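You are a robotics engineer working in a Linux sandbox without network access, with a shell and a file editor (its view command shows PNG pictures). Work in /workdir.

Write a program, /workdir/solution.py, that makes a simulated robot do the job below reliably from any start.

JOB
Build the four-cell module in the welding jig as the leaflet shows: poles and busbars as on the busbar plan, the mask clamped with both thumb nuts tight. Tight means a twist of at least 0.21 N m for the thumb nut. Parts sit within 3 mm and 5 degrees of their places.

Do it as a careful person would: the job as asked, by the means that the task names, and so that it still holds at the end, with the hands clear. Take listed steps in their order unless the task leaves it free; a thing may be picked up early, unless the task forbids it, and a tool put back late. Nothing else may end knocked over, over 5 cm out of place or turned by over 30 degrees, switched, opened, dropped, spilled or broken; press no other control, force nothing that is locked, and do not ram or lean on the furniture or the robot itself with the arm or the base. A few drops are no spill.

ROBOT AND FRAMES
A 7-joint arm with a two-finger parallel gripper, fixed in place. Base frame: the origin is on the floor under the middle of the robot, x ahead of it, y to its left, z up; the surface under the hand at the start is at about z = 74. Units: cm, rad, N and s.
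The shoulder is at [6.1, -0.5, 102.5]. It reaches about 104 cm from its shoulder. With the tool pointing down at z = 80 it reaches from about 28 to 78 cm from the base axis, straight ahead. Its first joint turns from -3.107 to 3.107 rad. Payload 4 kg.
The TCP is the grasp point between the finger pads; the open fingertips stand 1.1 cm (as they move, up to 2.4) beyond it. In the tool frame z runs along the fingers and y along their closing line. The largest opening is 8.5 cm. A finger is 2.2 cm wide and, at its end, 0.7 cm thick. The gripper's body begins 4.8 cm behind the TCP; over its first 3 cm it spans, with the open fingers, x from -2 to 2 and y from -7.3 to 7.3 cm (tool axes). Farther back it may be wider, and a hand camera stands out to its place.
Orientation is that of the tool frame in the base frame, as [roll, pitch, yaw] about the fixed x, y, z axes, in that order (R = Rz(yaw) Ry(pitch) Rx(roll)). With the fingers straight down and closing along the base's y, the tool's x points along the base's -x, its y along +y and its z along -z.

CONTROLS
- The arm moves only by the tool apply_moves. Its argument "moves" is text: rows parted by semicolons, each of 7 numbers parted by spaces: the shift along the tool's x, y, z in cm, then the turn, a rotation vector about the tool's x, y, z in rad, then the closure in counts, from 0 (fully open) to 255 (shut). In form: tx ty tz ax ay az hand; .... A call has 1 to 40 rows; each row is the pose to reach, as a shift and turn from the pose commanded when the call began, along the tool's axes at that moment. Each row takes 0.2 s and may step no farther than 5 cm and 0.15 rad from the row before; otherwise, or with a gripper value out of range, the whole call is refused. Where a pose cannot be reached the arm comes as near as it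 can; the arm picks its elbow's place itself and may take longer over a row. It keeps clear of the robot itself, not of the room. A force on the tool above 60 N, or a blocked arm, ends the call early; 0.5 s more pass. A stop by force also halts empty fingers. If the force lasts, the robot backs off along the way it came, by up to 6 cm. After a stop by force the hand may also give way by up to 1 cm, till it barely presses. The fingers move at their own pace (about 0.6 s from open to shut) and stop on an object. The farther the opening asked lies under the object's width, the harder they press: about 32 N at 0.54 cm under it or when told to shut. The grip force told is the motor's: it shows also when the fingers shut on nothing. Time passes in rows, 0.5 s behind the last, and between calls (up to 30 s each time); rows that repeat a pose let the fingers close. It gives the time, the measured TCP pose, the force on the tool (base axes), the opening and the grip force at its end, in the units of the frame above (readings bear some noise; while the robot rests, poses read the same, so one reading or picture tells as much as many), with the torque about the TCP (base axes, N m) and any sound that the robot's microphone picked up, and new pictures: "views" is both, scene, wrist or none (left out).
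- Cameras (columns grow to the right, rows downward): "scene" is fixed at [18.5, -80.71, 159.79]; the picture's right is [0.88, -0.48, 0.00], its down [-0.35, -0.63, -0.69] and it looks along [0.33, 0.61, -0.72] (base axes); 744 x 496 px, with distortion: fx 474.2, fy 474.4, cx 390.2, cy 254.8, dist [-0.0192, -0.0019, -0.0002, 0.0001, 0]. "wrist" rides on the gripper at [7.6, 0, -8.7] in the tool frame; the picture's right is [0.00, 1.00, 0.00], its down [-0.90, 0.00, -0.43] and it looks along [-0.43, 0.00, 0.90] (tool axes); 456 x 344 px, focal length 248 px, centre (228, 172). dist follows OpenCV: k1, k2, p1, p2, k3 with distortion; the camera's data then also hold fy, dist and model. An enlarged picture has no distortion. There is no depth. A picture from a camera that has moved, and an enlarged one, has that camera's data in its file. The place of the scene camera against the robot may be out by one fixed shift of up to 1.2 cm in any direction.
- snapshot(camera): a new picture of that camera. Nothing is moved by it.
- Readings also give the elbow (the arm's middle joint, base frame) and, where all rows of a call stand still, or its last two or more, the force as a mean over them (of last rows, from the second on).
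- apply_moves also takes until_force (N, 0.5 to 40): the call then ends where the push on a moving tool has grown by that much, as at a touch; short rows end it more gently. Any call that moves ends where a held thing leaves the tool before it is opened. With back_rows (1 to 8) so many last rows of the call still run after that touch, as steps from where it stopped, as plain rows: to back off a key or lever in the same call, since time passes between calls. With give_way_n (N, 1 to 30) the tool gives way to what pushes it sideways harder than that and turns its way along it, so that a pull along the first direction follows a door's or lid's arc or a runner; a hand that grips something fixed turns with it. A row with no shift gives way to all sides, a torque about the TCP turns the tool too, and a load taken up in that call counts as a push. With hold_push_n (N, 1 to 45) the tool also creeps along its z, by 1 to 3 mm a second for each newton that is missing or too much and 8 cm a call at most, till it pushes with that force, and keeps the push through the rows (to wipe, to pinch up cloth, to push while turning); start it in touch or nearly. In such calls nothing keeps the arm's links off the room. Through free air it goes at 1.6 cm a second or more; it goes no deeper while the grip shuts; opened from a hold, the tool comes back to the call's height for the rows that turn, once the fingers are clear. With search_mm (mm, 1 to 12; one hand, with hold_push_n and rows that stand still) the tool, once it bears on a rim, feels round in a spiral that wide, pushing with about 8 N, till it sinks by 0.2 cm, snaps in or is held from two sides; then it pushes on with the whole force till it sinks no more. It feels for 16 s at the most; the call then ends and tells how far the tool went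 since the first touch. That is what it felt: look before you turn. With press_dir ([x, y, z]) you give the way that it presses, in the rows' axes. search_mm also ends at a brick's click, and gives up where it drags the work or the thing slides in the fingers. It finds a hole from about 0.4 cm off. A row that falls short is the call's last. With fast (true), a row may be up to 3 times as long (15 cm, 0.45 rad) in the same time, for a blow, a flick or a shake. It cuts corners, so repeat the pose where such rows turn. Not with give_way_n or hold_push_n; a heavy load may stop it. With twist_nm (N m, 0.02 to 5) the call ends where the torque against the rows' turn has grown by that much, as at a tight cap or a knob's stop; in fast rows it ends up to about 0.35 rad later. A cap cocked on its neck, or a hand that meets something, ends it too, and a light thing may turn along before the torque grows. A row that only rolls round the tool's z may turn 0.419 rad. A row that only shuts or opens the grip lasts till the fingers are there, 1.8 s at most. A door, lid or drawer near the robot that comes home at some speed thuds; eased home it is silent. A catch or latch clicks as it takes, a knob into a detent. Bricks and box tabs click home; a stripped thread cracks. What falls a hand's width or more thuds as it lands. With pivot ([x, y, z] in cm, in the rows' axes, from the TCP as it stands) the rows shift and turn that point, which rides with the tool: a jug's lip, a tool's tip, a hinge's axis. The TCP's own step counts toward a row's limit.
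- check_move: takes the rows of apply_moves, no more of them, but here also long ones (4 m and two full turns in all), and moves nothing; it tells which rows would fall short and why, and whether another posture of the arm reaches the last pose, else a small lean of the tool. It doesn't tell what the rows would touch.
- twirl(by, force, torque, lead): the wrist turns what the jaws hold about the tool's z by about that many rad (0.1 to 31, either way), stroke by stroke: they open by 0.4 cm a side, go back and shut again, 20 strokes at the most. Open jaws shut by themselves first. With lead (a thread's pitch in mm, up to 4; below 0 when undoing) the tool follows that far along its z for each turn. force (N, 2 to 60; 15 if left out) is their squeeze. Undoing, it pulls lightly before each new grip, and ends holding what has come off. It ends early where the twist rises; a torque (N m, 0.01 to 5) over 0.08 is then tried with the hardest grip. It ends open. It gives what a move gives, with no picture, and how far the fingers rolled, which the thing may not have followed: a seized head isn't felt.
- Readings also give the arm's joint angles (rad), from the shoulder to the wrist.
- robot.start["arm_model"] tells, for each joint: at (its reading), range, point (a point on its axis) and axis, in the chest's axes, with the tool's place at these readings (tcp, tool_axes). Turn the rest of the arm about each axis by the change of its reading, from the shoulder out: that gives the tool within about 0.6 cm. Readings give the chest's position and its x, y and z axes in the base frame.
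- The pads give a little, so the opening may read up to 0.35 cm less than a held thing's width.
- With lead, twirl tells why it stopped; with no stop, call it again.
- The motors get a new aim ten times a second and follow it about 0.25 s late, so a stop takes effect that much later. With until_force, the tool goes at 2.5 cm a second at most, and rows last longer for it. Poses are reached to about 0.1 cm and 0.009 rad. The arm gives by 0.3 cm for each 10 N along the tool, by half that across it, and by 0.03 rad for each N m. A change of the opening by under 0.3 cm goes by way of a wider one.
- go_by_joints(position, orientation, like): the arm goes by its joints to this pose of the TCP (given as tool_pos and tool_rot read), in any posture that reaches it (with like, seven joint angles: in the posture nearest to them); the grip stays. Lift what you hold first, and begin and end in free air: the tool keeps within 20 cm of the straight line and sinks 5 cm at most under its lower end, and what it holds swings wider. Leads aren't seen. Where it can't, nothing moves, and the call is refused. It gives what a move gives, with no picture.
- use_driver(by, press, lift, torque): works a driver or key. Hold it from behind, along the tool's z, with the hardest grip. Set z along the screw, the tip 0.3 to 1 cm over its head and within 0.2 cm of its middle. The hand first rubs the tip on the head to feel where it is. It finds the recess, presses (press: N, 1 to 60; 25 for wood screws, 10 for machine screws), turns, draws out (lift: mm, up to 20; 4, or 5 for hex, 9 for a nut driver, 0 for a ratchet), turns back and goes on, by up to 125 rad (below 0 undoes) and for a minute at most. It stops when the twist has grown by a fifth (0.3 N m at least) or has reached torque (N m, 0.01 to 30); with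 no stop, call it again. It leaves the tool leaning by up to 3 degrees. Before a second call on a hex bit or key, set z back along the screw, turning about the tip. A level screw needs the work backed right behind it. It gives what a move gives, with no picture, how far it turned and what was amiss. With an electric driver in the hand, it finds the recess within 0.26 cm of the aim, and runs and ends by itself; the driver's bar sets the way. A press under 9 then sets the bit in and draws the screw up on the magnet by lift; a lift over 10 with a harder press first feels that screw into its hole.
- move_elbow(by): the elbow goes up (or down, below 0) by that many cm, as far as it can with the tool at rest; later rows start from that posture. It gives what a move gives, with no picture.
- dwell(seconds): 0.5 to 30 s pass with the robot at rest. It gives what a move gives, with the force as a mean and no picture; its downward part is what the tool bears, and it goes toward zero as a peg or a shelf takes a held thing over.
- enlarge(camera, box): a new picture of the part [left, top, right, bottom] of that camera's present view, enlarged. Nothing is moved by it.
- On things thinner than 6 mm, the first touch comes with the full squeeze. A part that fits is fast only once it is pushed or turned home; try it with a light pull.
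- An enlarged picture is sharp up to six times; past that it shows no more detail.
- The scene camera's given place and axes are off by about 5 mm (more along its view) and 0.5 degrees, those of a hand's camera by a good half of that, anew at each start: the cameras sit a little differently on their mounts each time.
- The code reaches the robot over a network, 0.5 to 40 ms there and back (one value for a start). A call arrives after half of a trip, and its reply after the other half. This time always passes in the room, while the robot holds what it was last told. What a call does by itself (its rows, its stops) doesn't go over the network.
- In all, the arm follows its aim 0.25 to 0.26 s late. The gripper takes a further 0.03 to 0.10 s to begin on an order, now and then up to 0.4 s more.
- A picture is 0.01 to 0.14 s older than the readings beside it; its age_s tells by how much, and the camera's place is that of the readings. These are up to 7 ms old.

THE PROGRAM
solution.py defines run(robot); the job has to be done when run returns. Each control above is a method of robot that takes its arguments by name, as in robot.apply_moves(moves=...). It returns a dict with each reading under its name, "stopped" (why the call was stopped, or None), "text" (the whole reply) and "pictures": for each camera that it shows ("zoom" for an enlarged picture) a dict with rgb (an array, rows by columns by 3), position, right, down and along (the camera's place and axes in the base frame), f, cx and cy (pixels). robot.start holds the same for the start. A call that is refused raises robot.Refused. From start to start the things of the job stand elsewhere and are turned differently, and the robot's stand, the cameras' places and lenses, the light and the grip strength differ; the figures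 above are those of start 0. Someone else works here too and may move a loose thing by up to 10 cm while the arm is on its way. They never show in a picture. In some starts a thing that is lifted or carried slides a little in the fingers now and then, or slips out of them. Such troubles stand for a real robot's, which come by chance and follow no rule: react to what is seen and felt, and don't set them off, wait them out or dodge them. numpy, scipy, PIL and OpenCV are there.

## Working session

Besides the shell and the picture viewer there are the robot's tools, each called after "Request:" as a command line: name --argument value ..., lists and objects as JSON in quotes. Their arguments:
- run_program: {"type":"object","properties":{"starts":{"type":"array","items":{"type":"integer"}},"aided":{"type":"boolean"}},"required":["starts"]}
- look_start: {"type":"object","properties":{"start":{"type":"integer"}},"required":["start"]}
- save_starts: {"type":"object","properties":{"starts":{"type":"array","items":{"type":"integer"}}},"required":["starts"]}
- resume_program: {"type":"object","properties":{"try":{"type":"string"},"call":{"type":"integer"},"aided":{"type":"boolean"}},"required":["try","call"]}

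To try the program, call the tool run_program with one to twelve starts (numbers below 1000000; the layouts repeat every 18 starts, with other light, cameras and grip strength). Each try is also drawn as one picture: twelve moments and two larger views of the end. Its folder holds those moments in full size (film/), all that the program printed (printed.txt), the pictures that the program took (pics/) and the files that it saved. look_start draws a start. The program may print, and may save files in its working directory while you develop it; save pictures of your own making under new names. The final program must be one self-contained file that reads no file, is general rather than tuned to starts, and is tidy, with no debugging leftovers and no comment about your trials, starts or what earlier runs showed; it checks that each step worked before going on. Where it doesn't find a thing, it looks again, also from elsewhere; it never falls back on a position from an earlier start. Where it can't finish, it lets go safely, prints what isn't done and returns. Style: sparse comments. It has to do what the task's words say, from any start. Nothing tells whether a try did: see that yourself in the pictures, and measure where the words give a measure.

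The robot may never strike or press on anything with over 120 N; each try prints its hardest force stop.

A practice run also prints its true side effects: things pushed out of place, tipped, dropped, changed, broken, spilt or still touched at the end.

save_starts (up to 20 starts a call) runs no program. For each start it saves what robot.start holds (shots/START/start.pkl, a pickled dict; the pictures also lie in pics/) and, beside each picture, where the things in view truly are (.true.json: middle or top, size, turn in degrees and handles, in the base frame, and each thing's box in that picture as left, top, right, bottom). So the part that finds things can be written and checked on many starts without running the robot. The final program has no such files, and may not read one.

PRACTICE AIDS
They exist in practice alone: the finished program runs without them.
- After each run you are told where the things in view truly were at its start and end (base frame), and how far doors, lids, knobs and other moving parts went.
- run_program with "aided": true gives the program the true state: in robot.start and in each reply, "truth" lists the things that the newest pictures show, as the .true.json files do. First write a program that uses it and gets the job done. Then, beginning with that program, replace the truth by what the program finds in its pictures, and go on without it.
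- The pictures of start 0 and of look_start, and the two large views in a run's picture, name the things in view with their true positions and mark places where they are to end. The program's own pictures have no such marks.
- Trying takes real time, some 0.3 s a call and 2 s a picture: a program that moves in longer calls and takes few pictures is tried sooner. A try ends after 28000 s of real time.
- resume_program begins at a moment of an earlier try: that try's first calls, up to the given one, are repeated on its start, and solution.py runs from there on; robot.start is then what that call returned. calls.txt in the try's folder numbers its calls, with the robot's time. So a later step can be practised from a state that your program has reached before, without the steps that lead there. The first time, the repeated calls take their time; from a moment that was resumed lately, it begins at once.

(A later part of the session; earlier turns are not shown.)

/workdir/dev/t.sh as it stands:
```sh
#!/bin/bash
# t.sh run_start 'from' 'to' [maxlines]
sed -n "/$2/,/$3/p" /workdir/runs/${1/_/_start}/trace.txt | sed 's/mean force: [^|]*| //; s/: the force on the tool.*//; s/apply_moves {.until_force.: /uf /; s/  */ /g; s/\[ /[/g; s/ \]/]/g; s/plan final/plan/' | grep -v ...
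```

View /tmp/a.png

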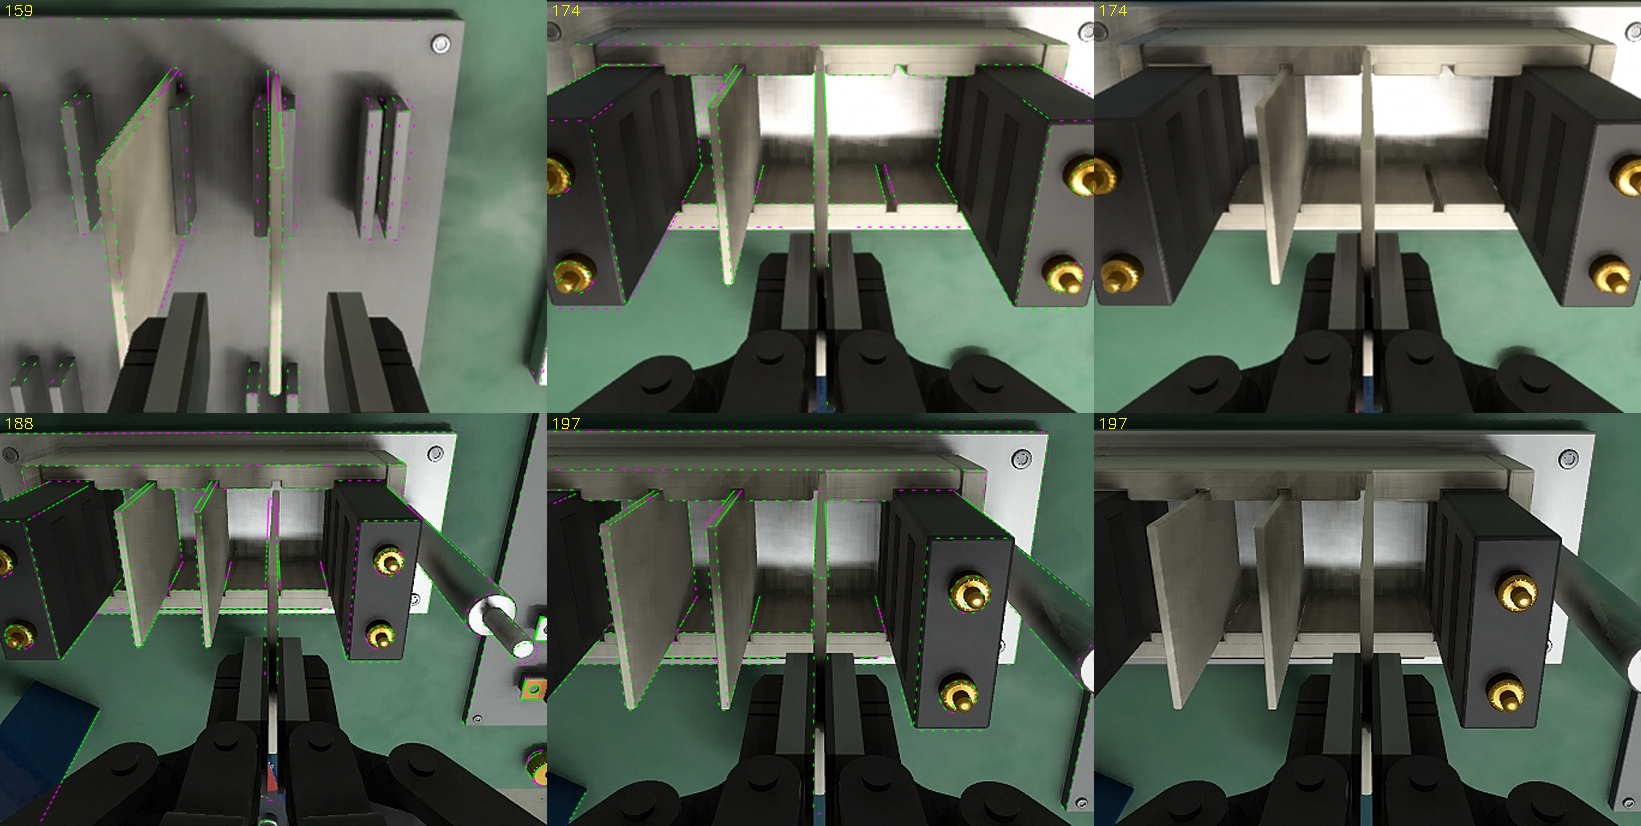

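```bash
cd /workdir/dev; W=170 ./t.sh 028_131 'does not go in' 'END' 75; cat f_bench.py
```

```text
 366.5 #283 TROUBLE insert the separator does not go in
 366.5 #283 recover 
 366.5 #283 put_aside
 366.5 #283 set_down 
 371.1 #286 hold [-0.88 -0.01 11.52] pitch 5.1 0.69 jig [12.49 3.28 3.11] up [5.17 -1.] yaw -97.2 w 0.34 F [-0.2 0. -1.]
 375.5 #288 uf 3} [69.4 -7.9 85.68] F [0.6 -0.1 1.2] w 0.34 stopped in row 9
 378.7 #290 left at [12.5 3.2 -0.97] r[-3.7 4.7 -97.]
 378.7 #290 look_again 
 398.6 #307 confirm cell True [43.18 -13.13 73.95] r[0. 0. -74.1] 0.62
 398.6 #307 confirm separator False [68.47 -7.71 74.24] r[-3.7 4.8 -97.] 0.00
 398.6 #307 seek separator 1 611 ['[69.31 -7.76 74.15] r[73.5 67.8 -76.2] 0.77'] cpu 1
 398.6 #307 STEP 4 separator [-0.154, 0.236, 0.208, 1.916, -0.11, 0.705, -2.042]
 398.6 #307 plan False open 8.4/6.2 run 1.3 lean 0.04/0.00 spin 1.65 merit 1.20 to [53.5 44.4 74.1] r[69.3 69.3 -69.3]
 398.6 #307 take separator[69.31 -7.76 74.15] r[73.5 67.8 -76.2] 
 398.6 #307 plan False open 8.4/6.2 run 1.3 lean 0.04/0.00 spin 1.65 merit 1.20 to [53.5 44.4 74.1] r[69.3 69.3 -69.3]
 409.7 #310 confirm separator True [69.35 -7.81 73.95] r[74.4 66. -74.6] 0.90
 409.7 #310 plan False open 8.4/6.2 run 1.3 lean 0.00/0.00 spin 1.66 merit 1.20 to [53.5 44.4 74.1] r[69.3 69.3 -69.3]
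 414.5 #314 confirm separator True [69.38 -7.87 73.97] r[74.6 66.1 -74.5] 0.90
 414.5 #314 confirm separator True [69.36 -7.85 74.01] r[75.3 65.4 -73.5] 0.84
 426.6 #320 TROUBLE take the grip on the separator is 0.0 cm wide
 426.6 #320 recover 
 426.6 #320 look_again 
 444.5 #337 confirm separator True [70.51 -8.01 74.1] r[75.9 64.8 -75.9] 0.74
 444.5 #337 STEP 4 separator [-0.236, 0.492, -0.002, 1.515, -0.007, 0.843, -2.157]
 444.5 #337 plan False open 8.4/6.2 run 3.9 lean 0.59/0.59 spin 1.10 merit 2.45 to [70.38 -15.97 74.1] r[85.5 57.1 -85.5]
 444.5 #337 take separator[70.51 -8.01 74.1] r[75.9 64.8 -75.9] 
 444.5 #337 plan False open 8.4/6.2 run 3.9 lean 0.59/0.59 spin 1.10 merit 2.45 to [70.38 -15.97 74.1] r[85.5 57.1 -85.5]
 454.8 #340 confirm separator True [70.47 -8.32 74.07] r[76.9 65.7 -75.4] 0.85
 454.8 #340 plan False open 8.4/6.2 run 1.9 lean 0.17/0.20 spin -1.73 merit 1.84 to [68.5 -25.4 74.1] r[-69.3 69.3 69.3]
 464.8 #344 confirm separator True [70.5 -8.01 74.] r[76.2 65.1 -75.8] 0.92
 464.8 #344 confirm separator True [70.51 -8.03 74.02] r[75.8 64.7 -76.1] 0.87
 469.7 #347 set_down 
 469.7 #347 low route 3.5 4 9 top 88
 477.3 #350 hold [-3.41 0.03 1.41] pitch 101.3 0.86 jig [12.52 -14.43 2.85] up [0.49 57.29] yaw -138.7 w 6.17 F [1.1 -0.9 -0.3]
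 481.9 #352 uf 3} [68.47 -22.28 76.06] F [-0.4 0.6 0.4] w 6.17 stopped in row 10
 485.1 #354 left at [12.53 -14.43 -1.13] r[-69.3 69. 69.4]
 485.1 #354 take separator[68.51 -25.34 74.1] r[-69.3 69. 69.5] 
 485.1 #354 plan False open 8.4/6.2 run 2.3 lean 0.20/0.20 spin -1.11 merit 2.03 to [70.38 -12.97 74.1] r[85.5 57.1 -85.5]
 493.9 #357 confirm separator True [68.42 -25.17 74.01] r[-69.5 69.9 68.9] 0.88
 493.9 #357 plan False open 8.4/6.2 run 1.3 lean 0.01/0.00 spin 1.86 merit 1.24 to [53.5 44.4 74.1] r[69.3 69.3 -69.3]
 503.9 #361 confirm separator True [68.5 -25.42 73.9] r[-68.7 69.3 69.5] 0.89
 503.9 #361 confirm separator True [68.45 -25.3 74.1] r[-69.1 69.4 69.1] 0.60
 515.8 #367 TROUBLE take the grip on the separator is 0.0 cm wide
 515.8 #367 recover 
 515.8 #367 look_again 
 533.5 #384 confirm separator True [68.73 -25.27 74.1] r[-70. 68.8 70.] 0.73
 533.5 #384 STEP 4 separator [-0.372, 0.532, -0.031, 1.454, 0.007, 0.866, -2.173]
 533.5 #384 plan False open 8.4/6.2 run 2.9 lean 0.20/0.20 spin 2.01 merit 1.96 to [53.5 44.4 74.1] r[69.3 69.3 -69.3]
 533.5 #384 take separator[68.73 -25.27 74.1] r[-70. 68.8 70.] 
 533.5 #384 plan False open 8.4/6.2 run 2.9 lean 0.20/0.20 spin 2.01 merit 1.96 to [53.5 44.4 74.1] r[69.3 69.3 -69.3]
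 544.1 #387 confirm separator True [68.76 -25.28 73.96] r[-70.1 68.8 70.] 0.91
 544.1 #387 plan False open 8.4/6.2 run 1.3 lean 0.00/0.00 spin -1.22 merit 1.52 to [53.5 44.4 74.1] r[69.3 69.3 -69.3]
 553.9 #391 confirm separator True [68.74 -25.15 73.97] r[-70.2 69.2 70.] 0.88
 553.9 #391 confirm separator True [68.75 -25.2 74.08] r[-70.6 69.5 69.8] 0.84
 564.6 #397 TROUBLE take the grip on the separator is 0.0 cm wide
 564.6 #397 recover 
 564.6 #397 look_again 
 583.4 #414 confirm separator True [67.3 -25.34 74.1] r[-69.6 69.1 69.6] 0.73
 583.4 #414 STEP 4 separator [-0.665, 0.96, -1.094, 0.955, 0.86, 1.508, 1.742]
 583.4 #414 plan False open 8.4/6.2 run 1.9 lean 0.20/0.20 spin 2.07 merit 1.51 to [70.38 -12.97 74.1] r[85.5 57.1 -85.5]
 583.4 #414 take separator[67.3 -25.34 74.1] r[-69.6 69.1 69.6] 
 583.4 #414 plan False open 8.4/6.2 run 1.9 lean 0.20/0.20 spin 2.07 merit 1.51 to [70.38 -12.97 74.1] r[85.5 57.1 -85.5]
 588.5 #417 confirm separator True [67.32 -25.33 73.9] r[-69.7 68.6 69.4] 0.92
 588.5 #417 plan False open 7.2/6.2 run 1.3 lean 0.01/0.00 spin -1.27 merit 1.10 to [53.5 44.4 74.1] r[69.3 69.3 -69.3]
 598.9 #421 confirm separator True [67.28 -25.34 73.92] r[-69.4 68.7 69.7] 0.91
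 598.9 #421 confirm separator True [67.31 -25.34 73.87] r[-68.9 68.8 70.4] 0.89
 603.2 #424 set_down 
 603.2 #424 low route 3.5 14 1 top 97
 610.7 #427 hold [7.09 0.03 1.84] pitch -90.5 0.91 jig [-2.25 55.36 2.88] up [-0.42 -57.29] yaw 91.4 w 6.23 F [0.6 0.3 -0.3]
 615.1 #429 uf 3} [53.47 37.34 75.92] F [0.4 0.2 -0.2] w 6.23 stopped in row 9
 618.4 #431 left at [-2.43 55.32 -1.15] r[69.5 69. -69.4]
 618.4 #431 take separator[53.52 44.41 74.1] r[69.4 69.1 -69.4] 
 618.4 #431 plan True open 8.4/6.2 run 1.7 lean 0.95/0.62 spin 2.66 merit -1.13 to [55.98 -13.99 75.15] r[0.1 0.1 90.]
 623.3 #434 confirm separator True [53.56 44.72 73.89] r[68.7 68.4 -69.8] 0.88
 623.3 #434 plan False open 8.4/6.2 run 2.1 lean 0.18/0.20 spin -2.04 merit 1.98 to [53.5 44.4 74.1] r[69.3 69.3 -69.3]


# ---------------------------------------------------------------- what stands on the table

TABLE_HEIGHT = 74.0
BESIDE_JIG = {TRAY: (-3.5, -30.5, -0.4), RACK: (-2.5, 30, -0.4)}


class Bench:
    """The fixtures and the parts, where they were last seen."""

    def __init__(self):
        self.table = Body(TABLE, pose([50, 0, TABLE_HEIGHT]))
        self.jig = self.tray = self.rack = self.border = None
        self.fixtures, self.loose, self.mounted, self.doubts = [self.table], [], [], []

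    @property
    def ground(self):
        return self.table.T[2, 3]

    def scene(self, but=None):
        return [body for body in self.fixtures + self.loose + self.mounted if body is not but]

    def holder(self, shape):
        return self.rack if shape in (SEPARATOR, CELL, PLATE) else self.tray

    def inset(self, places):
        """How far within the table's border each place lies."""
        sides = unit(np.roll(self.border, -1, 0) - self.border)
        within = places[:, None] - self.border
        return np.min(sides[:, 0] * within[..., 1] - sides[:, 1] * within[..., 0], axis=1)

    def places(self, step, centre=None, radius=None, beyond=1.5):
        """A grid of places on the table, or on the part of it round a centre."""
        low, high = self.border.min(0) - beyond, self.border.max(0) + beyond
        grid = np.stack(np.meshgrid(*(np.arange(a, b, step) for a, b in zip(low, high))), -1).reshape(-1, 2)
        if centre is None:
            centre, radius = np.zeros(2), 93 + beyond
        grid = grid[np.linalg.norm(grid - centre[:2], axis=1) < radius]
        return grid[self.inset(grid) > -beyond]

    def align(self, bodies, views, reaches, slack, good):
        """Fits fixtures together with the camera's seat on the hand, from other guesses too if the jig fits badly."""
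        guess, poses = View.fix, [body.T for body in bodies]
        for shift in (0 * EX, 0.6 * EX, -0.6 * EX, 0.6 * EY, -0.6 * EY):
            View.fix = shifted(guess, shift)
            for body, T in zip(bodies, poses):
                body.T = T
            fit(bodies, views, self.scene(), reaches, slack, calibrate=True)
            if self.jig.score > good:
                return
        View.fix = np.eye(4)
        raise Trouble("the jig is not clearly in sight")

    def find_fixtures(self, views):
        balance(views)
        self.fixtures, self.loose = [self.table], []
        grid = np.array(list(itertools.product(range(10, 96), range(-90, 91), [self.ground])))
        green = (votes(grid, views, GREEN) > 0.55).reshape(86, 181).astype(np.uint8)
        green = cv2.morphologyEx(green, cv2.MORPH_OPEN, np.ones((3, 3), np.uint8)).ravel() > 0
        self.border = cv2.convexHull(grid[green, :2].astype(np.float32))[:, 0].astype(float)
        found = seek(JIG, 1, views, self.places(2), self.ground, [], 0.2)
        if not found:
            raise Trouble("the jig is not in sight")
        self.jig = Body(JIG, levelled(found[0].T, self.ground + 1.2))
        self.align([self.jig], views, (2, 1.4, 1, 0.5, 0.25), LEVEL, 0.5)
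        self.tray, self.rack = (Body(shape, self.jig.T @ pose(place)) for shape, place in BESIDE_JIG.items())
        self.fixtures = [self.table, self.jig, self.tray, self.rack]
        for body in (self.tray, self.rack):
            fit([body], views, self.fixtures, (1.5, 0.7, 0.3), LEVEL)
            if body.score < 0.4:
                for found in seek(body.shape, 1, views, self.places(2), self.ground, self.scene(body), 0.3):
                    body.T = levelled(found.T, self.ground + 0.8)
        fit(self.fixtures[1:], views, self.fixtures, (0.5, 0.25), LEVEL, calibrate=True)
        for shape, side in ((LEAFLET, 1), (PLAN, -1)):
            places = self.places(LOOKS[shape].step, beyond=20)
            behind, left = (places - self.jig.T[:2, 3] - [10, -10]).T
            self.fixtures += seek(shape, 1, views, places[(behind > 0) & (side * left > 0)], self.ground, self.fixtures, 0.3)
        # The table stands with its left end to a wall.
        self.fixtures.append(Body(WALL, pose([0, self.border[:, 1].max() + 2.5, self.ground])))

    def exposure(self, body, views):
        """The largest share of the body that one of the views shows."""
        points = apply(body.T, body.shape.spots[:, :3])
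        return max(in_sight(points, view, self.scene(body)).mean() for view in views)

    def confirm(self, body, views):
        """Refits the body to fresh views; tells whether it is still there."""
        near = climb(body.shape, body.T, views, np.array([0.6, 0.6, 0.05, 0.02, 0.02, 0.15]))[0]
        tries = [Body(body.shape, T) for T in (body.T.copy(), near)]
        for fresh in tries:
            settle(fresh, views, self.scene(body), slack=np.array([0.5, 0.5, 0.15, 0.06, 0.06, 0.1]))
        fresh = tries[int(tries[1].score > tries[0].score + 0.05)]
        if body.shape is NUT:
            fresh.T[:3, :3] = rot(aligning(body.T[:3, 2], fresh.T[:3, 2])) @ body.T[:3, :3]
        if fresh.score >= GOOD_FIT:
            body.T, body.score = fresh.T, fresh.score
        return fresh.score >= GOOD_FIT

    def review(self, views, bodies):
        """Forgets those of the bodies that the views should show and do not."""
        for body in list(bodies):
            if self.exposure(body, views) > 0.6 and not self.confirm(body, views):
                self.forget(body)

    def review_signs(self, views):
        """Finds anew a sign that no longer stands where it did."""
        for sign in [body for body in self.fixtures if body.shape in (LEAFLET, PLAN) and self.exposure(body, views) > 0.5]:
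            old = Body(sign.shape, sign.T)
            settle(old, views, self.scene(sign), slack=RESTING)
            if old.score < 0.5:
                places = self.places(LOOKS[sign.shape].step, sign.middle, 12, 30)
                for found in seek(sign.shape, 1, views, places, self.ground, self.fixtures[:4], max(old.score + 0.15, 0.5)):
                    sign.T = found.T

    def mount(self, body):
        self.loose.remove(body)
        self.mounted.append(body)
        if body.shape is not NUT:
            body.T = body.seat

    def forget(self, body):
        self.loose.remove(body)
        self.doubts.append(body)

    def missing(self, shape):
        return STOCK[shape] - sum(body.shape is shape for body in self.loose + self.mounted)

    def lacking(self, shapes):
        return [shape for shape in shapes if self.missing(shape) > 0]

    def find_parts(self, shapes, views, centre=None, radius=None, tumbled=False, beyond=1.5):
        """Looks for those parts of these shapes that are not accounted for."""
        for shape in self.lacking(shapes):
            places = self.places(LOOKS[shape].step, centre, radius, beyond)
            self.loose += seek(shape, self.missing(shape), views, places, self.ground, self.scene(),
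                               GOOD_FIT + 0.05 * tumbled, tumbled, self.doubts)
```

```bash
cd /workdir/dev; cat e_find.py; sed -n 1,135p d_shapes.py
```

```text
# ---------------------------------------------------------------- finding things

TABLE_COLOUR = np.array([81.5, 118, 100])
GOOD_FIT = 0.42
HALF_TURN = pose(rotation=rot(PI * EZ))
UPRIGHT, ON_FACE, ON_EDGE, INVERTED, LEANING = (rot(PI * v) for v in (0 * EZ, EY / 2, EX / 2, EX, -EY / 3))
ROLLED = [UPRIGHT, rot(0.85 * EX), ON_EDGE, INVERTED]
ASKEW = [rot(angle * axis) for axis in (EX, EY) for angle in (0.3, 0.6, 0.95, 1.28)]
END_OVER_END = pose(STACK_TOP * EZ, INVERTED)
ONE_HOLE_ON = [pose(3.08 * EX), pose(-3.08 * EX)]

# The other poses in which a shape shows nearly the same outline.
TWINS = {JIG: [HALF_TURN], PLATE: [END_OVER_END], CELL: [HALF_TURN, END_OVER_END, END_OVER_END @ HALF_TURN],
         COVER: ONE_HOLE_ON, MASK: ONE_HOLE_ON + [pose(3.2 * EZ, INVERTED)],
         **{shape: [pose(0.15 * EZ, INVERTED)] for shape in BUSBARS}}

# How to look for a shape: the colour at its middle, the ways it may rest, the heights above the table that it
# may rest at, and the steps of the search in place and in yaw.
Look = collections.namedtuple("Look", "colour rests levels step yaw_step")
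LOOKS = {
    JIG: Look(None, [UPRIGHT], (0,), 2, 0.15),
    RACK: Look(METAL, [UPRIGHT], (0,), 2, 0.1),
    TRAY: Look(METAL, [UPRIGHT], (0,), 2, 0.1),
    LEAFLET: Look(None, [LEANING], (-3.6,), 1.6, 0.08),
    PLAN: Look(None, [LEANING], (-3.6,), 1.6, 0.1),
    CELL: Look(BLUE, [UPRIGHT, ON_FACE, ON_EDGE], (0, 1), 1, 0.26),
    PLATE: Look(BLACK, [UPRIGHT, ON_FACE, ON_EDGE], (0, 1), 1, 0.26),
    SEPARATOR: Look(CREAM, [UPRIGHT, ON_FACE], (0, 0.8), 1, 0.2),
    COVER: Look(ORANGE, [UPRIGHT], (0.4, 1.8), 1, 0.1),
    MASK: Look(METAL, [UPRIGHT, INVERTED], (0.6,), 1, 0.07),
    NUT: Look(BRASS, ROLLED, (0, 0.8), 0.7, 0.5),
    LINK: Look(EDGY, ROLLED, (0, 0.8, 1.8), 0.5, 0.26),
    RED_BAR: Look(COPPER, ROLLED, (0, 0.8, 1.8), 0.5, 0.26),
    BLACK_BAR: Look(COPPER, ROLLED, (0, 0.8, 1.8), 0.5, 0.26),
}


def balance(views):
    """Takes the green of the table as the reference for all colours."""
    pixels = np.vstack([view.rgb[::4, ::4].reshape(-1, 3) for view in views]).astype(float)
    red, green, blue = pixels.T
    table = (green > 1.2 * red) & (green > 1.05 * blue) & (green > 40)
    if table.sum() < 500:
        raise Trouble("the table is not in sight")
    View.gain = TABLE_COLOUR / np.median(pixels[table], axis=0)


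def ramp(value, zero, one):
    return np.clip((value - zero) / (one - zero), 0, 1)


def colour_maps(view):
    """For each colour how well each pixel matches it; the layer OPEN tells where the hand is not in the way."""
    if "colours" not in view.cache:
        rgb = (cv2.GaussianBlur(view.rgb, (0, 0), 0.5) * View.gain).astype(np.float32)
        light = rgb.max(2)
        warm, cool = (np.log((rgb[..., k] + 8) / (rgb[..., 1] + 8)) for k in (0, 2))
        grey = ramp(np.abs(warm), 0.16, 0.08)
        glare = ramp(view.rgb[..., 0].astype(np.float32), 205, 235)
        maps = [None] * (OPEN + 1)
        maps[GREEN] = ramp(warm, -0.15, -0.25) * ramp(cool, 0.06, -0.02)
        maps[BLUE] = ramp(cool, 0.08, 0.2) * ramp(warm, -0.15, -0.3)
        maps[RED] = ramp(warm, 0.22, 0.4) * ramp(cool / np.maximum(warm, 0.1), -0.6, -0.35)
        maps[BLACK] = ramp(light, 100, 55) * ramp(warm, -0.27, -0.16) * ramp(warm, 0.45, 0.25) * ramp(cool, 0.2, 0.1)
        maps[CREAM] = grey * ramp(cool, -0.025, -0.055) * ramp(cool, -0.26, -0.18) * ramp(light, 40, 65)
        maps[ORANGE] = ramp(warm, 0.25, 0.4) * ramp(cool, -0.15, -0.3)
        maps[METAL] = grey * ramp(np.abs(cool), 0.12, 0.06) * ramp(light, 45, 80)
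        maps[BRASS] = ramp(cool, -0.2, -0.36) * ramp(warm, -0.25, -0.1) * ramp(warm / np.minimum(cool, -0.1), -0.75, -0.5)
        maps[BRASS] = np.maximum(maps[BRASS], 0.5 * glare * ramp(warm, 0.2, 0.1))
        maps[COPPER] = np.maximum(ramp(warm, 0.08, 0.2) * ramp(cool, -0.03, -0.12), 0.8 * glare * ramp(cool, 0.08, 0.02))
        maps[WHITE] = grey * ramp(np.abs(cool + 0.03), 0.16, 0.1) * ramp(light, 90, 130)
        maps[HOLE] = ramp(light / cv2.dilate(light, np.ones((7, 7), np.uint8)), 0.85, 0.6)
        maps[DARK] = ramp(light, 150, 90) * ramp(np.abs(warm), 0.3, 0.2)
        maps[SHINY] = ramp(warm, 0.18, 0.1) * ramp(np.abs(cool + 0.06), 0.2, 0.13) * (1 - 0.3 * maps[GREEN])
        steps = cv2.morphologyEx(view.smooth(), cv2.MORPH_GRADIENT, np.ones((7, 7), np.uint8))
        maps[EDGY] = ramp(steps.max(2), 10, 30)
        grid = np.stack(np.meshgrid(*(np.arange(2, n, 4.0) for n in view.size)), -1)
        far = view.eye + 30 * view.rays(grid.reshape(-1, 2))
        free = ~blocked(far, view.eye, hand_shape(view.opening), view.tool, 0.1).reshape(grid.shape[:2])
        maps[OPEN] = cv2.resize(free.astype(np.float32), tuple(view.size), interpolation=cv2.INTER_NEAREST)
        view.cache["colours"] = np.round(255 * np.stack(maps)).astype(np.uint8).reshape(len(maps), -1)
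    return view.cache["colours"]


def edge_maps(view, blur):
    """The picture's edges as doubled-angle vectors, spread by so many pixels."""
    if "edges" not in view.cache:
        dx, dy = (cv2.Sobel(view.smooth(), cv2.CV_32F, k, 1 - k, scale=1 / 8) for k in (1, 0))
        doubled = np.sum(dx * dx - dy * dy, 2) + 2j * np.sum(dx * dy, 2)
        strength = np.sqrt(np.abs(doubled)).astype(np.float32)
        angle = np.angle(doubled) / 2
        grid = np.stack(np.meshgrid(*(np.arange(n) for n in view.size)), -1)
        step = np.stack([np.cos(angle), np.sin(angle)], -1)
        crest = (strength >= sample(strength, grid + step)) & (strength > sample(strength, grid - step))
        view.cache["edges"] = (crest * ramp(strength, 1.5, 6) * np.exp(2j * angle)).astype(np.complex64)
    if blur not in view.cache:
        pair = view.cache["edges"].view(np.float32).reshape(view.size[1], view.size[0], 2)
        view.cache[blur] = (cv2.GaussianBlur(pair, (0, 0), blur) * (2.5 * blur)).view(np.complex64).ravel()
    return view.cache[blur]


def look_up(view, local):
    """Flat pixel indices of points in the camera's frame, and how far each can be seen."""
    scale = np.float32(view.f) / np.maximum(local[..., 2], 1)
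    u, v = (np.floor(local[..., k] * scale + np.float32(view.centre[k] + 0.5)).astype(np.int32) for k in (0, 1))
    inside = (u >= 0) & (u < view.size[0]) & (v >= 0) & (v < view.size[1]) & (local[..., 2] > 3)
    index = (v * view.size[0] + u) * inside
    return index, inside & (colour_maps(view)[OPEN][index] > 0)


def without(view, bodies):
    """A copy of the view in which the pixels that these bodies account for do not count."""
    rest, maps = copy.copy(view), colour_maps(view).copy()
    for body in bodies:
        pixels, depth = view.project(apply(body.T, body.shape.corners + 0.1 * np.sign(body.shape.corners - body.shape.middle)))
        if depth.min() > 3:
            cv2.fillConvexPoly(maps[OPEN].reshape(view.size[::-1]), cv2.convexHull(np.round(pixels).astype(np.int32)), 0)
    rest.cache = {**view.cache, "colours": maps}
    return rest


def votes(points, views, colour, screens=()):
    """The share of views in which each point shows that colour."""
    total, count = 0, 0.5
    for view in views:
        index, seen = look_up(view, apply(inv(view.pose), points))
        for body in screens:
            seen[seen] = ~blocked(points[seen], view.eye, body.shape, body.T, 0.0)
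        total, count = total + seen * (colour_maps(view)[colour][index] / 255), count + seen
    return total / count


def redness(T, views):
    """How red the top of a cell at this pose is beside its positive pole."""
    spots = CELL.spots[(CELL.spots[:, 6] == RED) & (CELL.spots[:, 5] > 0)]
    return votes(apply(T, spots[:, :3]), views, RED).mean()


def thinned(rows, count):
    return rows[np.random.default_rng(0).permutation(len(rows))[:count]].astype(np.float32)


def rate(shape, poses, views, spread, count=60):
    """How well the shape, at each of many poses, explains the colours and the edges in the views."""
    spots = thinned(shape.spots, count)
    rows = thinned(shape.rows[(shape.rows[:, 13] >= 0.5) & (shape.rows[:, 14] == 0)], count)
    corners = rows[:, :3] - 0.3 * rows[:, 12:13] * (rows[:, 6:9] + rows[:, 9:12])
    colours = spots[:, 6].astype(int)
    sums = np.zeros((4, len(poses)))
    for view in views:
        local = (inv(view.pose) @ poses).astype(np.float32)
        middle = local[:, :3, :3] @ shape.middle + local[:, :3, 3]
        near = np.all(np.abs(middle[:, :2]) < middle[:, 2:] * view.size / 2 / view.f + shape.radius * 0.6, axis=1)
        if not near.any():
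            continue
        R, t = local[near, :3, :3].transpose(0, 2, 1), local[near, None, :3, 3]
        eye = -np.einsum("nij,nj->ni", R, t[:, 0])
        distance = np.linalg.norm(middle[near], axis=1)[:, None].astype(np.float32)

        def facing(points, normals):
            return (eye @ normals.T - np.sum(points * normals, 1)) / distance

        index, seen = look_up(view, spots[:, :3] @ R + t)
        weight = seen * ramp(facing(spots[:, :3], spots[:, 3:6]), 0.05, 0.4)
        sums[0, near] += np.sum(weight * colour_maps(view)[colours, index], 1) / 255
        sums[1, near] += weight.sum(1)

        points, tangents = corners @ R + t, rows[:, 3:6] @ R
        index, seen = look_up(view, points)
        a, b = facing(corners, rows[:, 6:9]), facing(corners, rows[:, 9:12])
        crease = (np.minimum(a, b) > 0) & (np.sum(rows[:, 6:9] * rows[:, 9:12], 1) < 0.9)
        weight = seen * (np.maximum(a, b) > 0.1) * np.where(crease, np.float32(0.3), np.float32(1))
        along = tangents[..., :2] * points[..., 2:] - points[..., :2] * tangents[..., 2:]
        along = along[..., 0] - 1j * along[..., 1]
        blur = float(np.clip(np.round(spread * view.f / np.median(distance)), 1, 9))
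        match = -(edge_maps(view, blur)[index] * along ** 2).real / (np.abs(along) ** 2 + 1e-6)
        sums[2, near] += np.sum(weight * np.clip(match, 0, 1), 1)
        sums[3, near] += weight.sum(1)
    return sums[0] / (sums[1] + 0.1 * len(spots)), sums[2] / (sums[3] + 0.1 * len(rows))


def merit(shape, poses, views, spread, count=60):
    colour, edges = rate(shape, poses, views, spread, count)
    return colour * (0.15 + edges)


def placed(shape, middles, rotations):
    poses = np.tile(np.eye(4), (len(middles), 1, 1))
    poses[:, :3, :3] = rotations
    poses[:, :3, 3] = middles - poses[:, :3, :3] @ shape.middle
    return poses


def climb(shape, T, views, sizes, rounds=5):
    """Improves a pose by trying random changes of shrinking size."""
    random = np.random.default_rng(1)
    for shrink in 0.68 ** np.arange(rounds):
        change = random.normal(size=(90, 6)) * sizes * shrink
        change[0] = 0
        poses = placed(shape, apply(T, shape.middle) + change[:, :3],
                       Rotation.from_rotvec(change[:, 3:]).as_matrix() @ T[:3, :3])
        scores = merit(shape, poses, views, 0.6 * sizes[0] * shrink ** 0.5, 110)
        best = np.argsort(-scores)[:6]
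        T = placed(shape, apply(T, shape.middle) + change[best, :3].mean(0, keepdims=True),
                   rot(change[best, 3:].mean(0)) @ T[:3, :3])[0]
    return T, scores[best].mean()


def colour_share(body, views, scene):
    """How much of what should be seen of the body shows its colours."""
    spots = body.shape.spots
    total, count = 0.0, 0.5 + 0.02 * len(spots)
    for view in views:
        T = body.seen_from(view)
        points, normals = apply(T, spots[:, :3]), spots[:, 3:6] @ T[:3, :3].T
        weight = ramp(np.sum(unit(view.eye - points) * normals, 1), 0.05, 0.4)
        index, seen = look_up(view, apply(inv(view.pose), points))
        weight *= seen & in_sight(points, view, [other for other in scene if other is not body])
        total += weight @ colour_maps(view)[spots[:, 6].astype(int), index] / 255
        count += weight.sum()
    return total / count


def supports(point, scene):
    """The heights that a part could rest at below this point."""
    tops, bare = [], True
    for base in (body for body in scene if body.shape in (JIG, RACK, TRAY)):
        inset = np.min((base.shape.blocks[0, 3:6] - np.abs(apply(inv(base.T), point) - base.shape.blocks[0, :3]))[:2])
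        tops += [base.T[2, 3] + rise for rise in ((0, 1) if base.shape is TRAY else (0,)) if inset > -1]
        bare &= inset < 1
    return tops + [body.T[2, 3] for body in scene if body.shape is TABLE and bare]


def settle(body, views, scene, reaches=(0.5, 0.25, 0.12), slack=FREE):
    """Fits the body's edges, level if that does as well; its score then also reflects its colours."""
    shape, scene = body.shape, [other for other in scene if other is not body]
    fit([body], views, scene, reaches, slack)
    twins = [Body(shape, body.T @ twin) for twin in TWINS.get(shape, ())]
    twins = [twin for twin in twins if twin.T[2, 2] > (-0.3 if shape in BUSBARS else -0.9) or shape is MASK]
    if twins:
        for twin in [body] + twins:
            fit([twin], views, scene, reaches[-2:], slack)
        best = max([body] + twins, key=lambda twin: colour_share(twin, views, scene) + 0.02 * (twin is body)
                   + 0.6 * (twin.score - 0.4) * min(twin.evidence / (body.evidence + 3), 1.2))
        if best is not body:
            body.T = best.T
            fit([body], views, scene, reaches[1:], slack)
    if shape is NUT:
        for centre in (0.84, 1.14):
            twin = Body(NUT, body.T @ pose(2 * centre * EZ, INVERTED))
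            fit([twin], views, scene, reaches, FREE)
            if twin.score > body.score + 0.04:
                body.T, body.score = twin.T, twin.score
                break
    k = np.argmax(np.abs(body.T[2, :3]))
    tilt = aligning(body.T[:3, k] * np.sign(body.T[2, k]), EZ)
    if np.linalg.norm(tilt) < min(0.9 / shape.radius, 0.4):
        slotted = (shape, k) == (SEPARATOR, 2)
        level = Body(shape, turned(body.T, tilt * (not slotted), body.middle))
        drop = min([top - lowest(shape, level.T) for top in supports(body.middle, scene)] + [1], key=abs)
        borne = abs(drop) < 0.45 and shape in STOCK
        level.T[2, 3] += drop * (abs(drop) < 0.45)
        fit([level], views, scene, reaches[1:],
            (RESTING if borne else LEVEL) + slotted * np.array([0, 0, 0, 0.06, 0.06, 0]))
        if level.score > body.score - (0.07 if borne else 0.04):
            body.T, body.score = level.T, level.score
    share = colour_share(body, views, scene)
    if shape in (RED_BAR, BLACK_BAR):
        rival = Body(BLACK_BAR if shape is RED_BAR else RED_BAR, body.T)
        share = max(share, 0.35) * (share >= colour_share(rival, views, scene))
    body.score *= share ** 0.5


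def between_pads(shape, poses, opening):
    """For each pose in the tool frame, whether the pads could hold the part there."""
    return clearance(shape, poses, [Body(PADS, pose(tip_reach(opening) * EZ))]) < -0.1


def slid_poses(shape, T, view, square):
    """The likeliest poses, in the tool frame, of a part that may have slid or swung between the pads."""
    pads = (tip_reach(view.opening) - 1) * EZ
    rolls = (0,) if square else np.arange(-3, 4) * 0.08
    tilted = [turned(turned(T, roll * EX, pads), pitch * EY, pads) for pitch in np.arange(-12, 13) * 0.06 for roll in rolls]
    shifts = np.array(list(itertools.product(np.arange(-7, 8) * 0.3, [0], np.arange(-3, 12) * 0.3)))
    poses = np.repeat(tilted, len(shifts), 0)
    poses[:, :3, 3] += np.tile(shifts, (len(tilted), 1))
    poses = poses[between_pads(shape, poses, view.opening)]
    poses = poses[np.argsort(-merit(shape, view.tool @ poses, [view], 0.2, 120))]
    best = list(poses[np.abs(poses[:, :3, :3] - T[:3, :3]).max((1, 2)) < 0.01][:3])
    for P in poses[:200]:
        if len(best) < 7 and all(np.dot(gap(P, other), (1, 4)) > 0.7 for other in best):
            best.append(P)
    return best


def levelled(T, height=None):
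    """The nearest upright pose."""
    position = T[:3, 3] if height is None else [T[0, 3], T[1, 3], height]
    return pose(position, rot(aligning(T[:3, 2], EZ)) @ T[:3, :3])


def skyline(places, ground, bodies):
    """How high above the table the bodies stand at each place."""
    heights = np.zeros(len(places))
    for body in bodies:
        blocks, up = body.shape.blocks, body.T[2, :3] + 1e-9
        start = apply(inv(body.T), np.column_stack([places, np.full(len(places), ground)]))[:, None] - blocks[:, :3]
        a, b = (-blocks[:, 3:6] - start) / up, (blocks[:, 3:6] - start) / up
        enter, leave = np.minimum(a, b).max(2), np.maximum(a, b).min(2)
        heights = np.maximum(heights, np.max(leave * (enter < leave), axis=1))
    return heights


def seed_poses(shape, views, places, ground, obstacles, tumbled):
    """Likely poses of the shape, the likeliest first. One that has tumbled may lean, or lie on top of things."""
    look = LOOKS[shape]
    parts = [body for body in obstacles if body.shape in STOCK]
    ways = list(itertools.product(look.rests, look.levels))
    if tumbled:
        tops = skyline(places, ground, obstacles)
        ways = list(itertools.product(ASKEW + [rot(2.7 * EY)] * (shape in BUSBARS), (0.4,)))
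        ways += itertools.product(look.rests + ASKEW[::2], [np.where(tops > 1.1, tops, -10)])
    seeds = []
    for rest, level in ways:
        span = 0.7 if rest is LEANING else PI / 2 if abs(rest[2, 2]) > 0.99 else PI
        yaws = Rotation.from_rotvec(np.arange(-span, span - 0.01, look.yaw_step)[:, None] * EZ).as_matrix()
        height = ground + level + np.abs(rest[2]) @ (shape.high - shape.low) / 2
        middles = np.column_stack([places, np.broadcast_to(height, len(places))])
        middles = middles[middles[:, 2] > ground - 3]
        dots = placed(DOT, middles, UPRIGHT)
        middles = middles[(clearance(DOT, dots, obstacles, 0) > -0.5) & (clearance(DOT, dots, parts, 1) > 0.2)]
        if look.colour is not None:
            around = [0.9 * heading(k * PI / 4) - 0.3 * EZ for k in range(8)] if look.colour == COPPER else [0]
            vote = np.max([votes(middles + step, views, look.colour, parts) for step in around], axis=0)
            keep = np.argsort(-vote)[:4000 if look.colour in (METAL, EDGY) else 700]
            middles = middles[keep[vote[keep] > (0.1 if look.colour == BLUE else 0.3)]]
        seeds.append(placed(shape, np.repeat(middles, len(yaws), 0), np.tile(yaws @ rest, (len(middles), 1, 1))))
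    seeds = np.concatenate(seeds)
    for count, keep in ((20, 10000), (70, 2500)):
        scores = np.concatenate([merit(shape, part, views, 0.6 * look.step, count)
                                 for part in np.array_split(seeds, len(seeds) // 5000 + 1)])
        seeds = seeds[np.argsort(-scores)[:keep]]
    return seeds[clearance(shape, seeds, obstacles, 0) > -0.5 - 0.5 * look.step]


def overlaps(body, others):
    thickness = np.min(body.shape.high - body.shape.low)
    return any(clearance(body.shape, body.T, [other])[0] < -min(0.5, thickness / 3 if other.shape is body.shape else 1)
               for other in others)


def seek(shape, count, views, places, ground, scene, good=GOOD_FIT, tumbled=False, doubts=()):
    """Up to so many bodies of this shape, with their middles near some of the places (x, y).

    Where a part was looked for in vain before (`doubts`), it takes a clearer fit.
    """
    step, yaw_step = LOOKS[shape].step, LOOKS[shape].yaw_step
    obstacles = [body for body in scene if body.shape is not TABLE]
    decoys = [body for body in scene if body.shape in (COVER, MASK) and shape in SMALL and not tumbled]
    views = [without(view, decoys) for view in views] if decoys else views
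    seeds = seed_poses(shape, views, places, ground, obstacles, tumbled)
    tilt = 0.02 if step > 1 else 0.1 if tumbled else 0.07
    sizes = np.r_[0.6 * step, 0.6 * step, 0.3, tilt, tilt, 0.5 * yaw_step]
    found, tried = [], []
    while len(found) < count:
        climbed = []
        while len(seeds) and len(climbed) < 10:
            climbed.append(climb(shape, seeds[0], views, sizes))
            middles = seeds[:, :3, :3] @ shape.middle + seeds[:, :3, 3]
            alike = np.abs(np.einsum("nij,ij->nj", seeds[:, :3, :3], seeds[0, :3, :3]))[:, 2 * (shape is NUT):].min(1) > 0.85
            seeds = seeds[(np.linalg.norm(middles - middles[0], axis=1) > 2.2 * step) | ~alike]
        for T, _ in sorted(climbed, key=lambda pair: -pair[1])[:5]:
            tried.append(Body(shape, T))
            settle(tried[-1], views, scene + found, (0.6 * step, 0.3 * step, 0.12))
            if any(doubt.shape is shape and np.linalg.norm(doubt.middle - tried[-1].middle) < 1.5 for doubt in doubts):
                tried[-1].score -= 0.12
        tried = [body for body in tried if body.score > good and not overlaps(body, obstacles + found)]
        if not tried:
            return found and found + seek(shape, count - len(found), views, places, ground, scene + found, good,
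                                          tumbled, doubts)
        found.append(max(tried, key=lambda body: body.score))
        tried.remove(found[-1])
        seeds = seeds[clearance(shape, seeds, found[-1:], 0) > -0.1]
    return found


# ---------------------------------------------------------------- the things

GREEN, BLUE, RED, BLACK, CREAM, ORANGE, METAL, BRASS, COPPER, WHITE, HOLE, DARK, SHINY, EDGY, OPEN = range(15)
CELL_SEATS = (4.62, 1.54, -1.54, -4.62)
PLATE_SEATS = (7.22, -7.22)
SLOT_SEATS = (3.08, 0.0, -3.08)
POST_SEATS = (10.76, -10.76)
POLE_ROW = 1.6
WALL_TOP, STACK_TOP, BOSS_TOP, PIN_TOP, STUD_TOP = 4.44, 11.0, 11.4, 12.0, 14.95


@functools.cache
def gripper_shape(opening, whole):
    s = Shape("hand")
    tip, y = tip_reach(opening), opening / 2
    for k in (1, -1):
        s.block([-1.1, k * y, tip - 3.8], [1.1, k * (y + 0.7), tip])
        s.block([-0.8, k * y, tip - 3.8], [0.8, k * (y + 1.4), tip - 0.7])
        s.block([-1.6, k * (y + 0.2), tip - 7], [1.6, k * (y + 3.0), tip - 3.8])
    span = 6.3 + 0.14 * opening
    s.block([-2, -span, -9.6], [2, span, -4.8])
    if whole:
        s.block([-3.8, -4.2, -20], [3.8, 4.2, -7.8])
        s.block([-5.7, -1.6, -12.4], [-3.7, 1.6, -8.5])
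        s.block([3.7, -1.5, -13.3], [9.8, 1.5, -8.2])
        s.block([0, -4.6, -17.3], [7.7, 4.6, -13.3])
        s.block([-4.8, -4.8, -36], [4.8, 4.8, -20])
    return s.done()


def hand_shape(opening, whole=False):
    """The fingers and the palm; the whole hand also has the camera and the wrist."""
    return gripper_shape(round(float(opening), 1), whole)


def plain_shape(name, low, high):
    s = Shape(name)
    s.block(low, high)
    return s.done()


def jig_shape():
    s = Shape("jig", 0.5)
    s.box([-6.7, -13.4, -1.2], [5.0, 13.4, 0], 0.05, 0.5, bottom=False)
    s.paint(METAL, [-6, 10, 0], [4.5, 13, 0], EZ, 1.5)
    s.paint(METAL, [-6, -13, 0], [4.5, -10, 0], EZ, 1.5)
    s.paint(METAL, [-1.5, -7, 0], [1.5, 7, 0], EZ, 1.5)
    for x in (-6.34, -4.39):
        s.line([x, -6.16, 0], [x, 6.16, 0], EZ, weight=0.5)
    for y in (-6.16, 6.16):
        s.line([-6.34, y, 0], [-4.39, y, 0], EZ, weight=0.5)
    for k, y in enumerate(CELL_SEATS):
        s.paint(BLACK if k % 2 else RED, [-6.1, y - 1.3, 0], [-4.6, y + 1.3, 0], EZ)
    for k in (1, -1):
        s.block([k * 3.17, -9.43, 0], [k * 3.97, 9.43, WALL_TOP])
        s.block([-3.17, k * 8.49, 0], [3.17, k * 9.43, WALL_TOP])
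        s.paint(CREAM, [k * 3.5, -9, WALL_TOP], [k * 3.5, 9, WALL_TOP], EZ, 1)
        s.paint(CREAM, [-3, k * 8.96, WALL_TOP], [3, k * 8.96, WALL_TOP], EZ, 1)
        s.line([k * 3.97, -9.43, WALL_TOP], [k * 3.97, 9.43, WALL_TOP], EZ, k * EX, 0.1)
        s.line([-3.97, k * 9.43, WALL_TOP], [3.97, k * 9.43, WALL_TOP], EZ, k * EY, 0.1)
        s.line([-3.17, k * 8.49, WALL_TOP], [3.17, k * 8.49, WALL_TOP], EZ, -k * EY, 0.1)
        for m in (1, -1):
            s.line([k * 3.97, m * 9.43, 0], [k * 3.97, m * 9.43, WALL_TOP], k * EX, m * EY, 0.1)
            s.line([k * 3.17, m * 5.95, WALL_TOP], [k * 3.17, m * 8.49, WALL_TOP], EZ, -k * EX, 0.1)
            for near, far in ((0.22, 2.86), (3.3, 5.95)):
                s.block([k * 2.77, m * near, 0], [k * 3.17, m * far, WALL_TOP])
                s.line([k * 2.77, m * near, WALL_TOP], [k * 2.77, m * far, WALL_TOP], EZ, -k * EX, 0.08)
                s.line([k * 2.77, m * near, 0], [k * 2.77, m * near, WALL_TOP], -k * EX, -m * EY, 0.06, 0.5)
                s.line([k * 2.77, m * far, 0], [k * 2.77, m * far, WALL_TOP], -k * EX, m * EY, 0.06, 0.5)
        s.rod(0, k * POST_SEATS[0], 0, 12.5, 0.88, 0.7)
        s.rod(0, k * POST_SEATS[0], 12.5, STUD_TOP, 0.375)
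    return s.done()


def rack_shape():
    s = Shape("rack", 1.0)
    s.box([-10.98, -11.48, -0.8], [10.98, 11.48, 0], 0.15, bottom=False)
    s.paint(METAL, [-10.5, -11, 0], [10.5, 11, 0], EZ, 2.5)
    pockets = [(-6, y, 1.42) for y in (-7.5, -2.5, 2.5, 7.5)] + [(6, y, 1.27) for y in (3.5, 8.5)]
    for x, y, half in pockets + [(6, y, 0.2) for y in (-1.3, -5.1, -8.9)]:
        for k in (1, -1):
            s.box([x - 2.38, y + k * half, 0], [x + 2.38, y + k * (half + 0.5), 2.2], 0.05, 0.2, bottom=False)
    return s.done()


PEDESTALS = ((-4, 7.5), (-4, 0), (-4, -7.5), (-9, 7.5), (-9, 0))


def tray_shape():
    s = Shape("tray", 1.0)
    s.box([-13.48, -12.48, -0.8], [13.48, 12.48, 0], 0.15, bottom=False)
    s.paint(METAL, [-13, -12, 0], [13, 12, 0], EZ, 2.5)
    for x, y in PEDESTALS:
        s.block([x - 0.7, y - 1.8, 0], [x + 0.7, y + 1.8, 1.0])
    return s.done()


def sign_shape(name, width, height):
    """A board that leans back by 30 degrees: x runs up its face from the lower edge, z out of it."""
    s = Shape(name, 1.2)
    y = width / 2
    s.block([0, -y, -8], [height, y, 0])
    s.line([0, -y, 0], [0, y, 0], EZ, -EX)
    s.paint(WHITE, [0.6, -y, 0], [0.6, y, 0], EZ, 3)
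    s.paint(GREEN, [-1.2, -y, 1.2], [-1.2, y, 1.2], EZ, 3)
    for k in (1, -1):
        s.line([0, k * y, 0], [height, k * y, 0], EZ, k * EY)
        s.paint(WHITE, [0, k * (y - 0.6), 0], [height, k * (y - 0.6), 0], EZ, 2)
        s.paint(GREEN, [-1, k * (y + 1.2), 0], [7, k * (y + 1.2), 0], EZ, 0.8)
    return s.done()


def upright_shape(name, thickness, width, height, colour, radius):
    s = Shape(name)
    x, y = thickness / 2, width / 2
    s.box([-x, -y, 0], [x, y, height], radius)
    for k in (1, -1):
        s.paint(colour, [k * x, 0.2 - y, 0.2], [k * x, y - 0.2, height - 0.2], k * EX, 1.8)
        if thickness > 1:
            s.paint(colour, [0.2 - x, k * y, 0.2], [x - 0.2, k * y, 6.6], k * EY, 1.1)
            s.rod(0, k * POLE_ROW, height, BOSS_TOP, 0.54, 0.5, 0.5)
            s.rod(0, k * POLE_ROW, BOSS_TOP, PIN_TOP, 0.25, 0.5, 0)
    return s


def cell_shape():
    s = upright_shape("cell", 2.7, 5.4, STACK_TOP, BLUE, 0.17)
    s.line([-1.23, 0.48, STACK_TOP], [1.23, 0.48, STACK_TOP], EZ)
    s.paint(BLUE, [-1.1, -2.5, 0], [1.1, 2.5, 0], -EZ, 1.3)
    for k in (1, -1):
        s.paint(RED, [k * 0.9, 0.6, STACK_TOP], [k * 0.9, 2.5, STACK_TOP], EZ)
        s.paint(RED, [k * 0.7, 2.7, 7], [k * 0.7, 2.7, 10.4], EY, 1.1)
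    return s.done()
```

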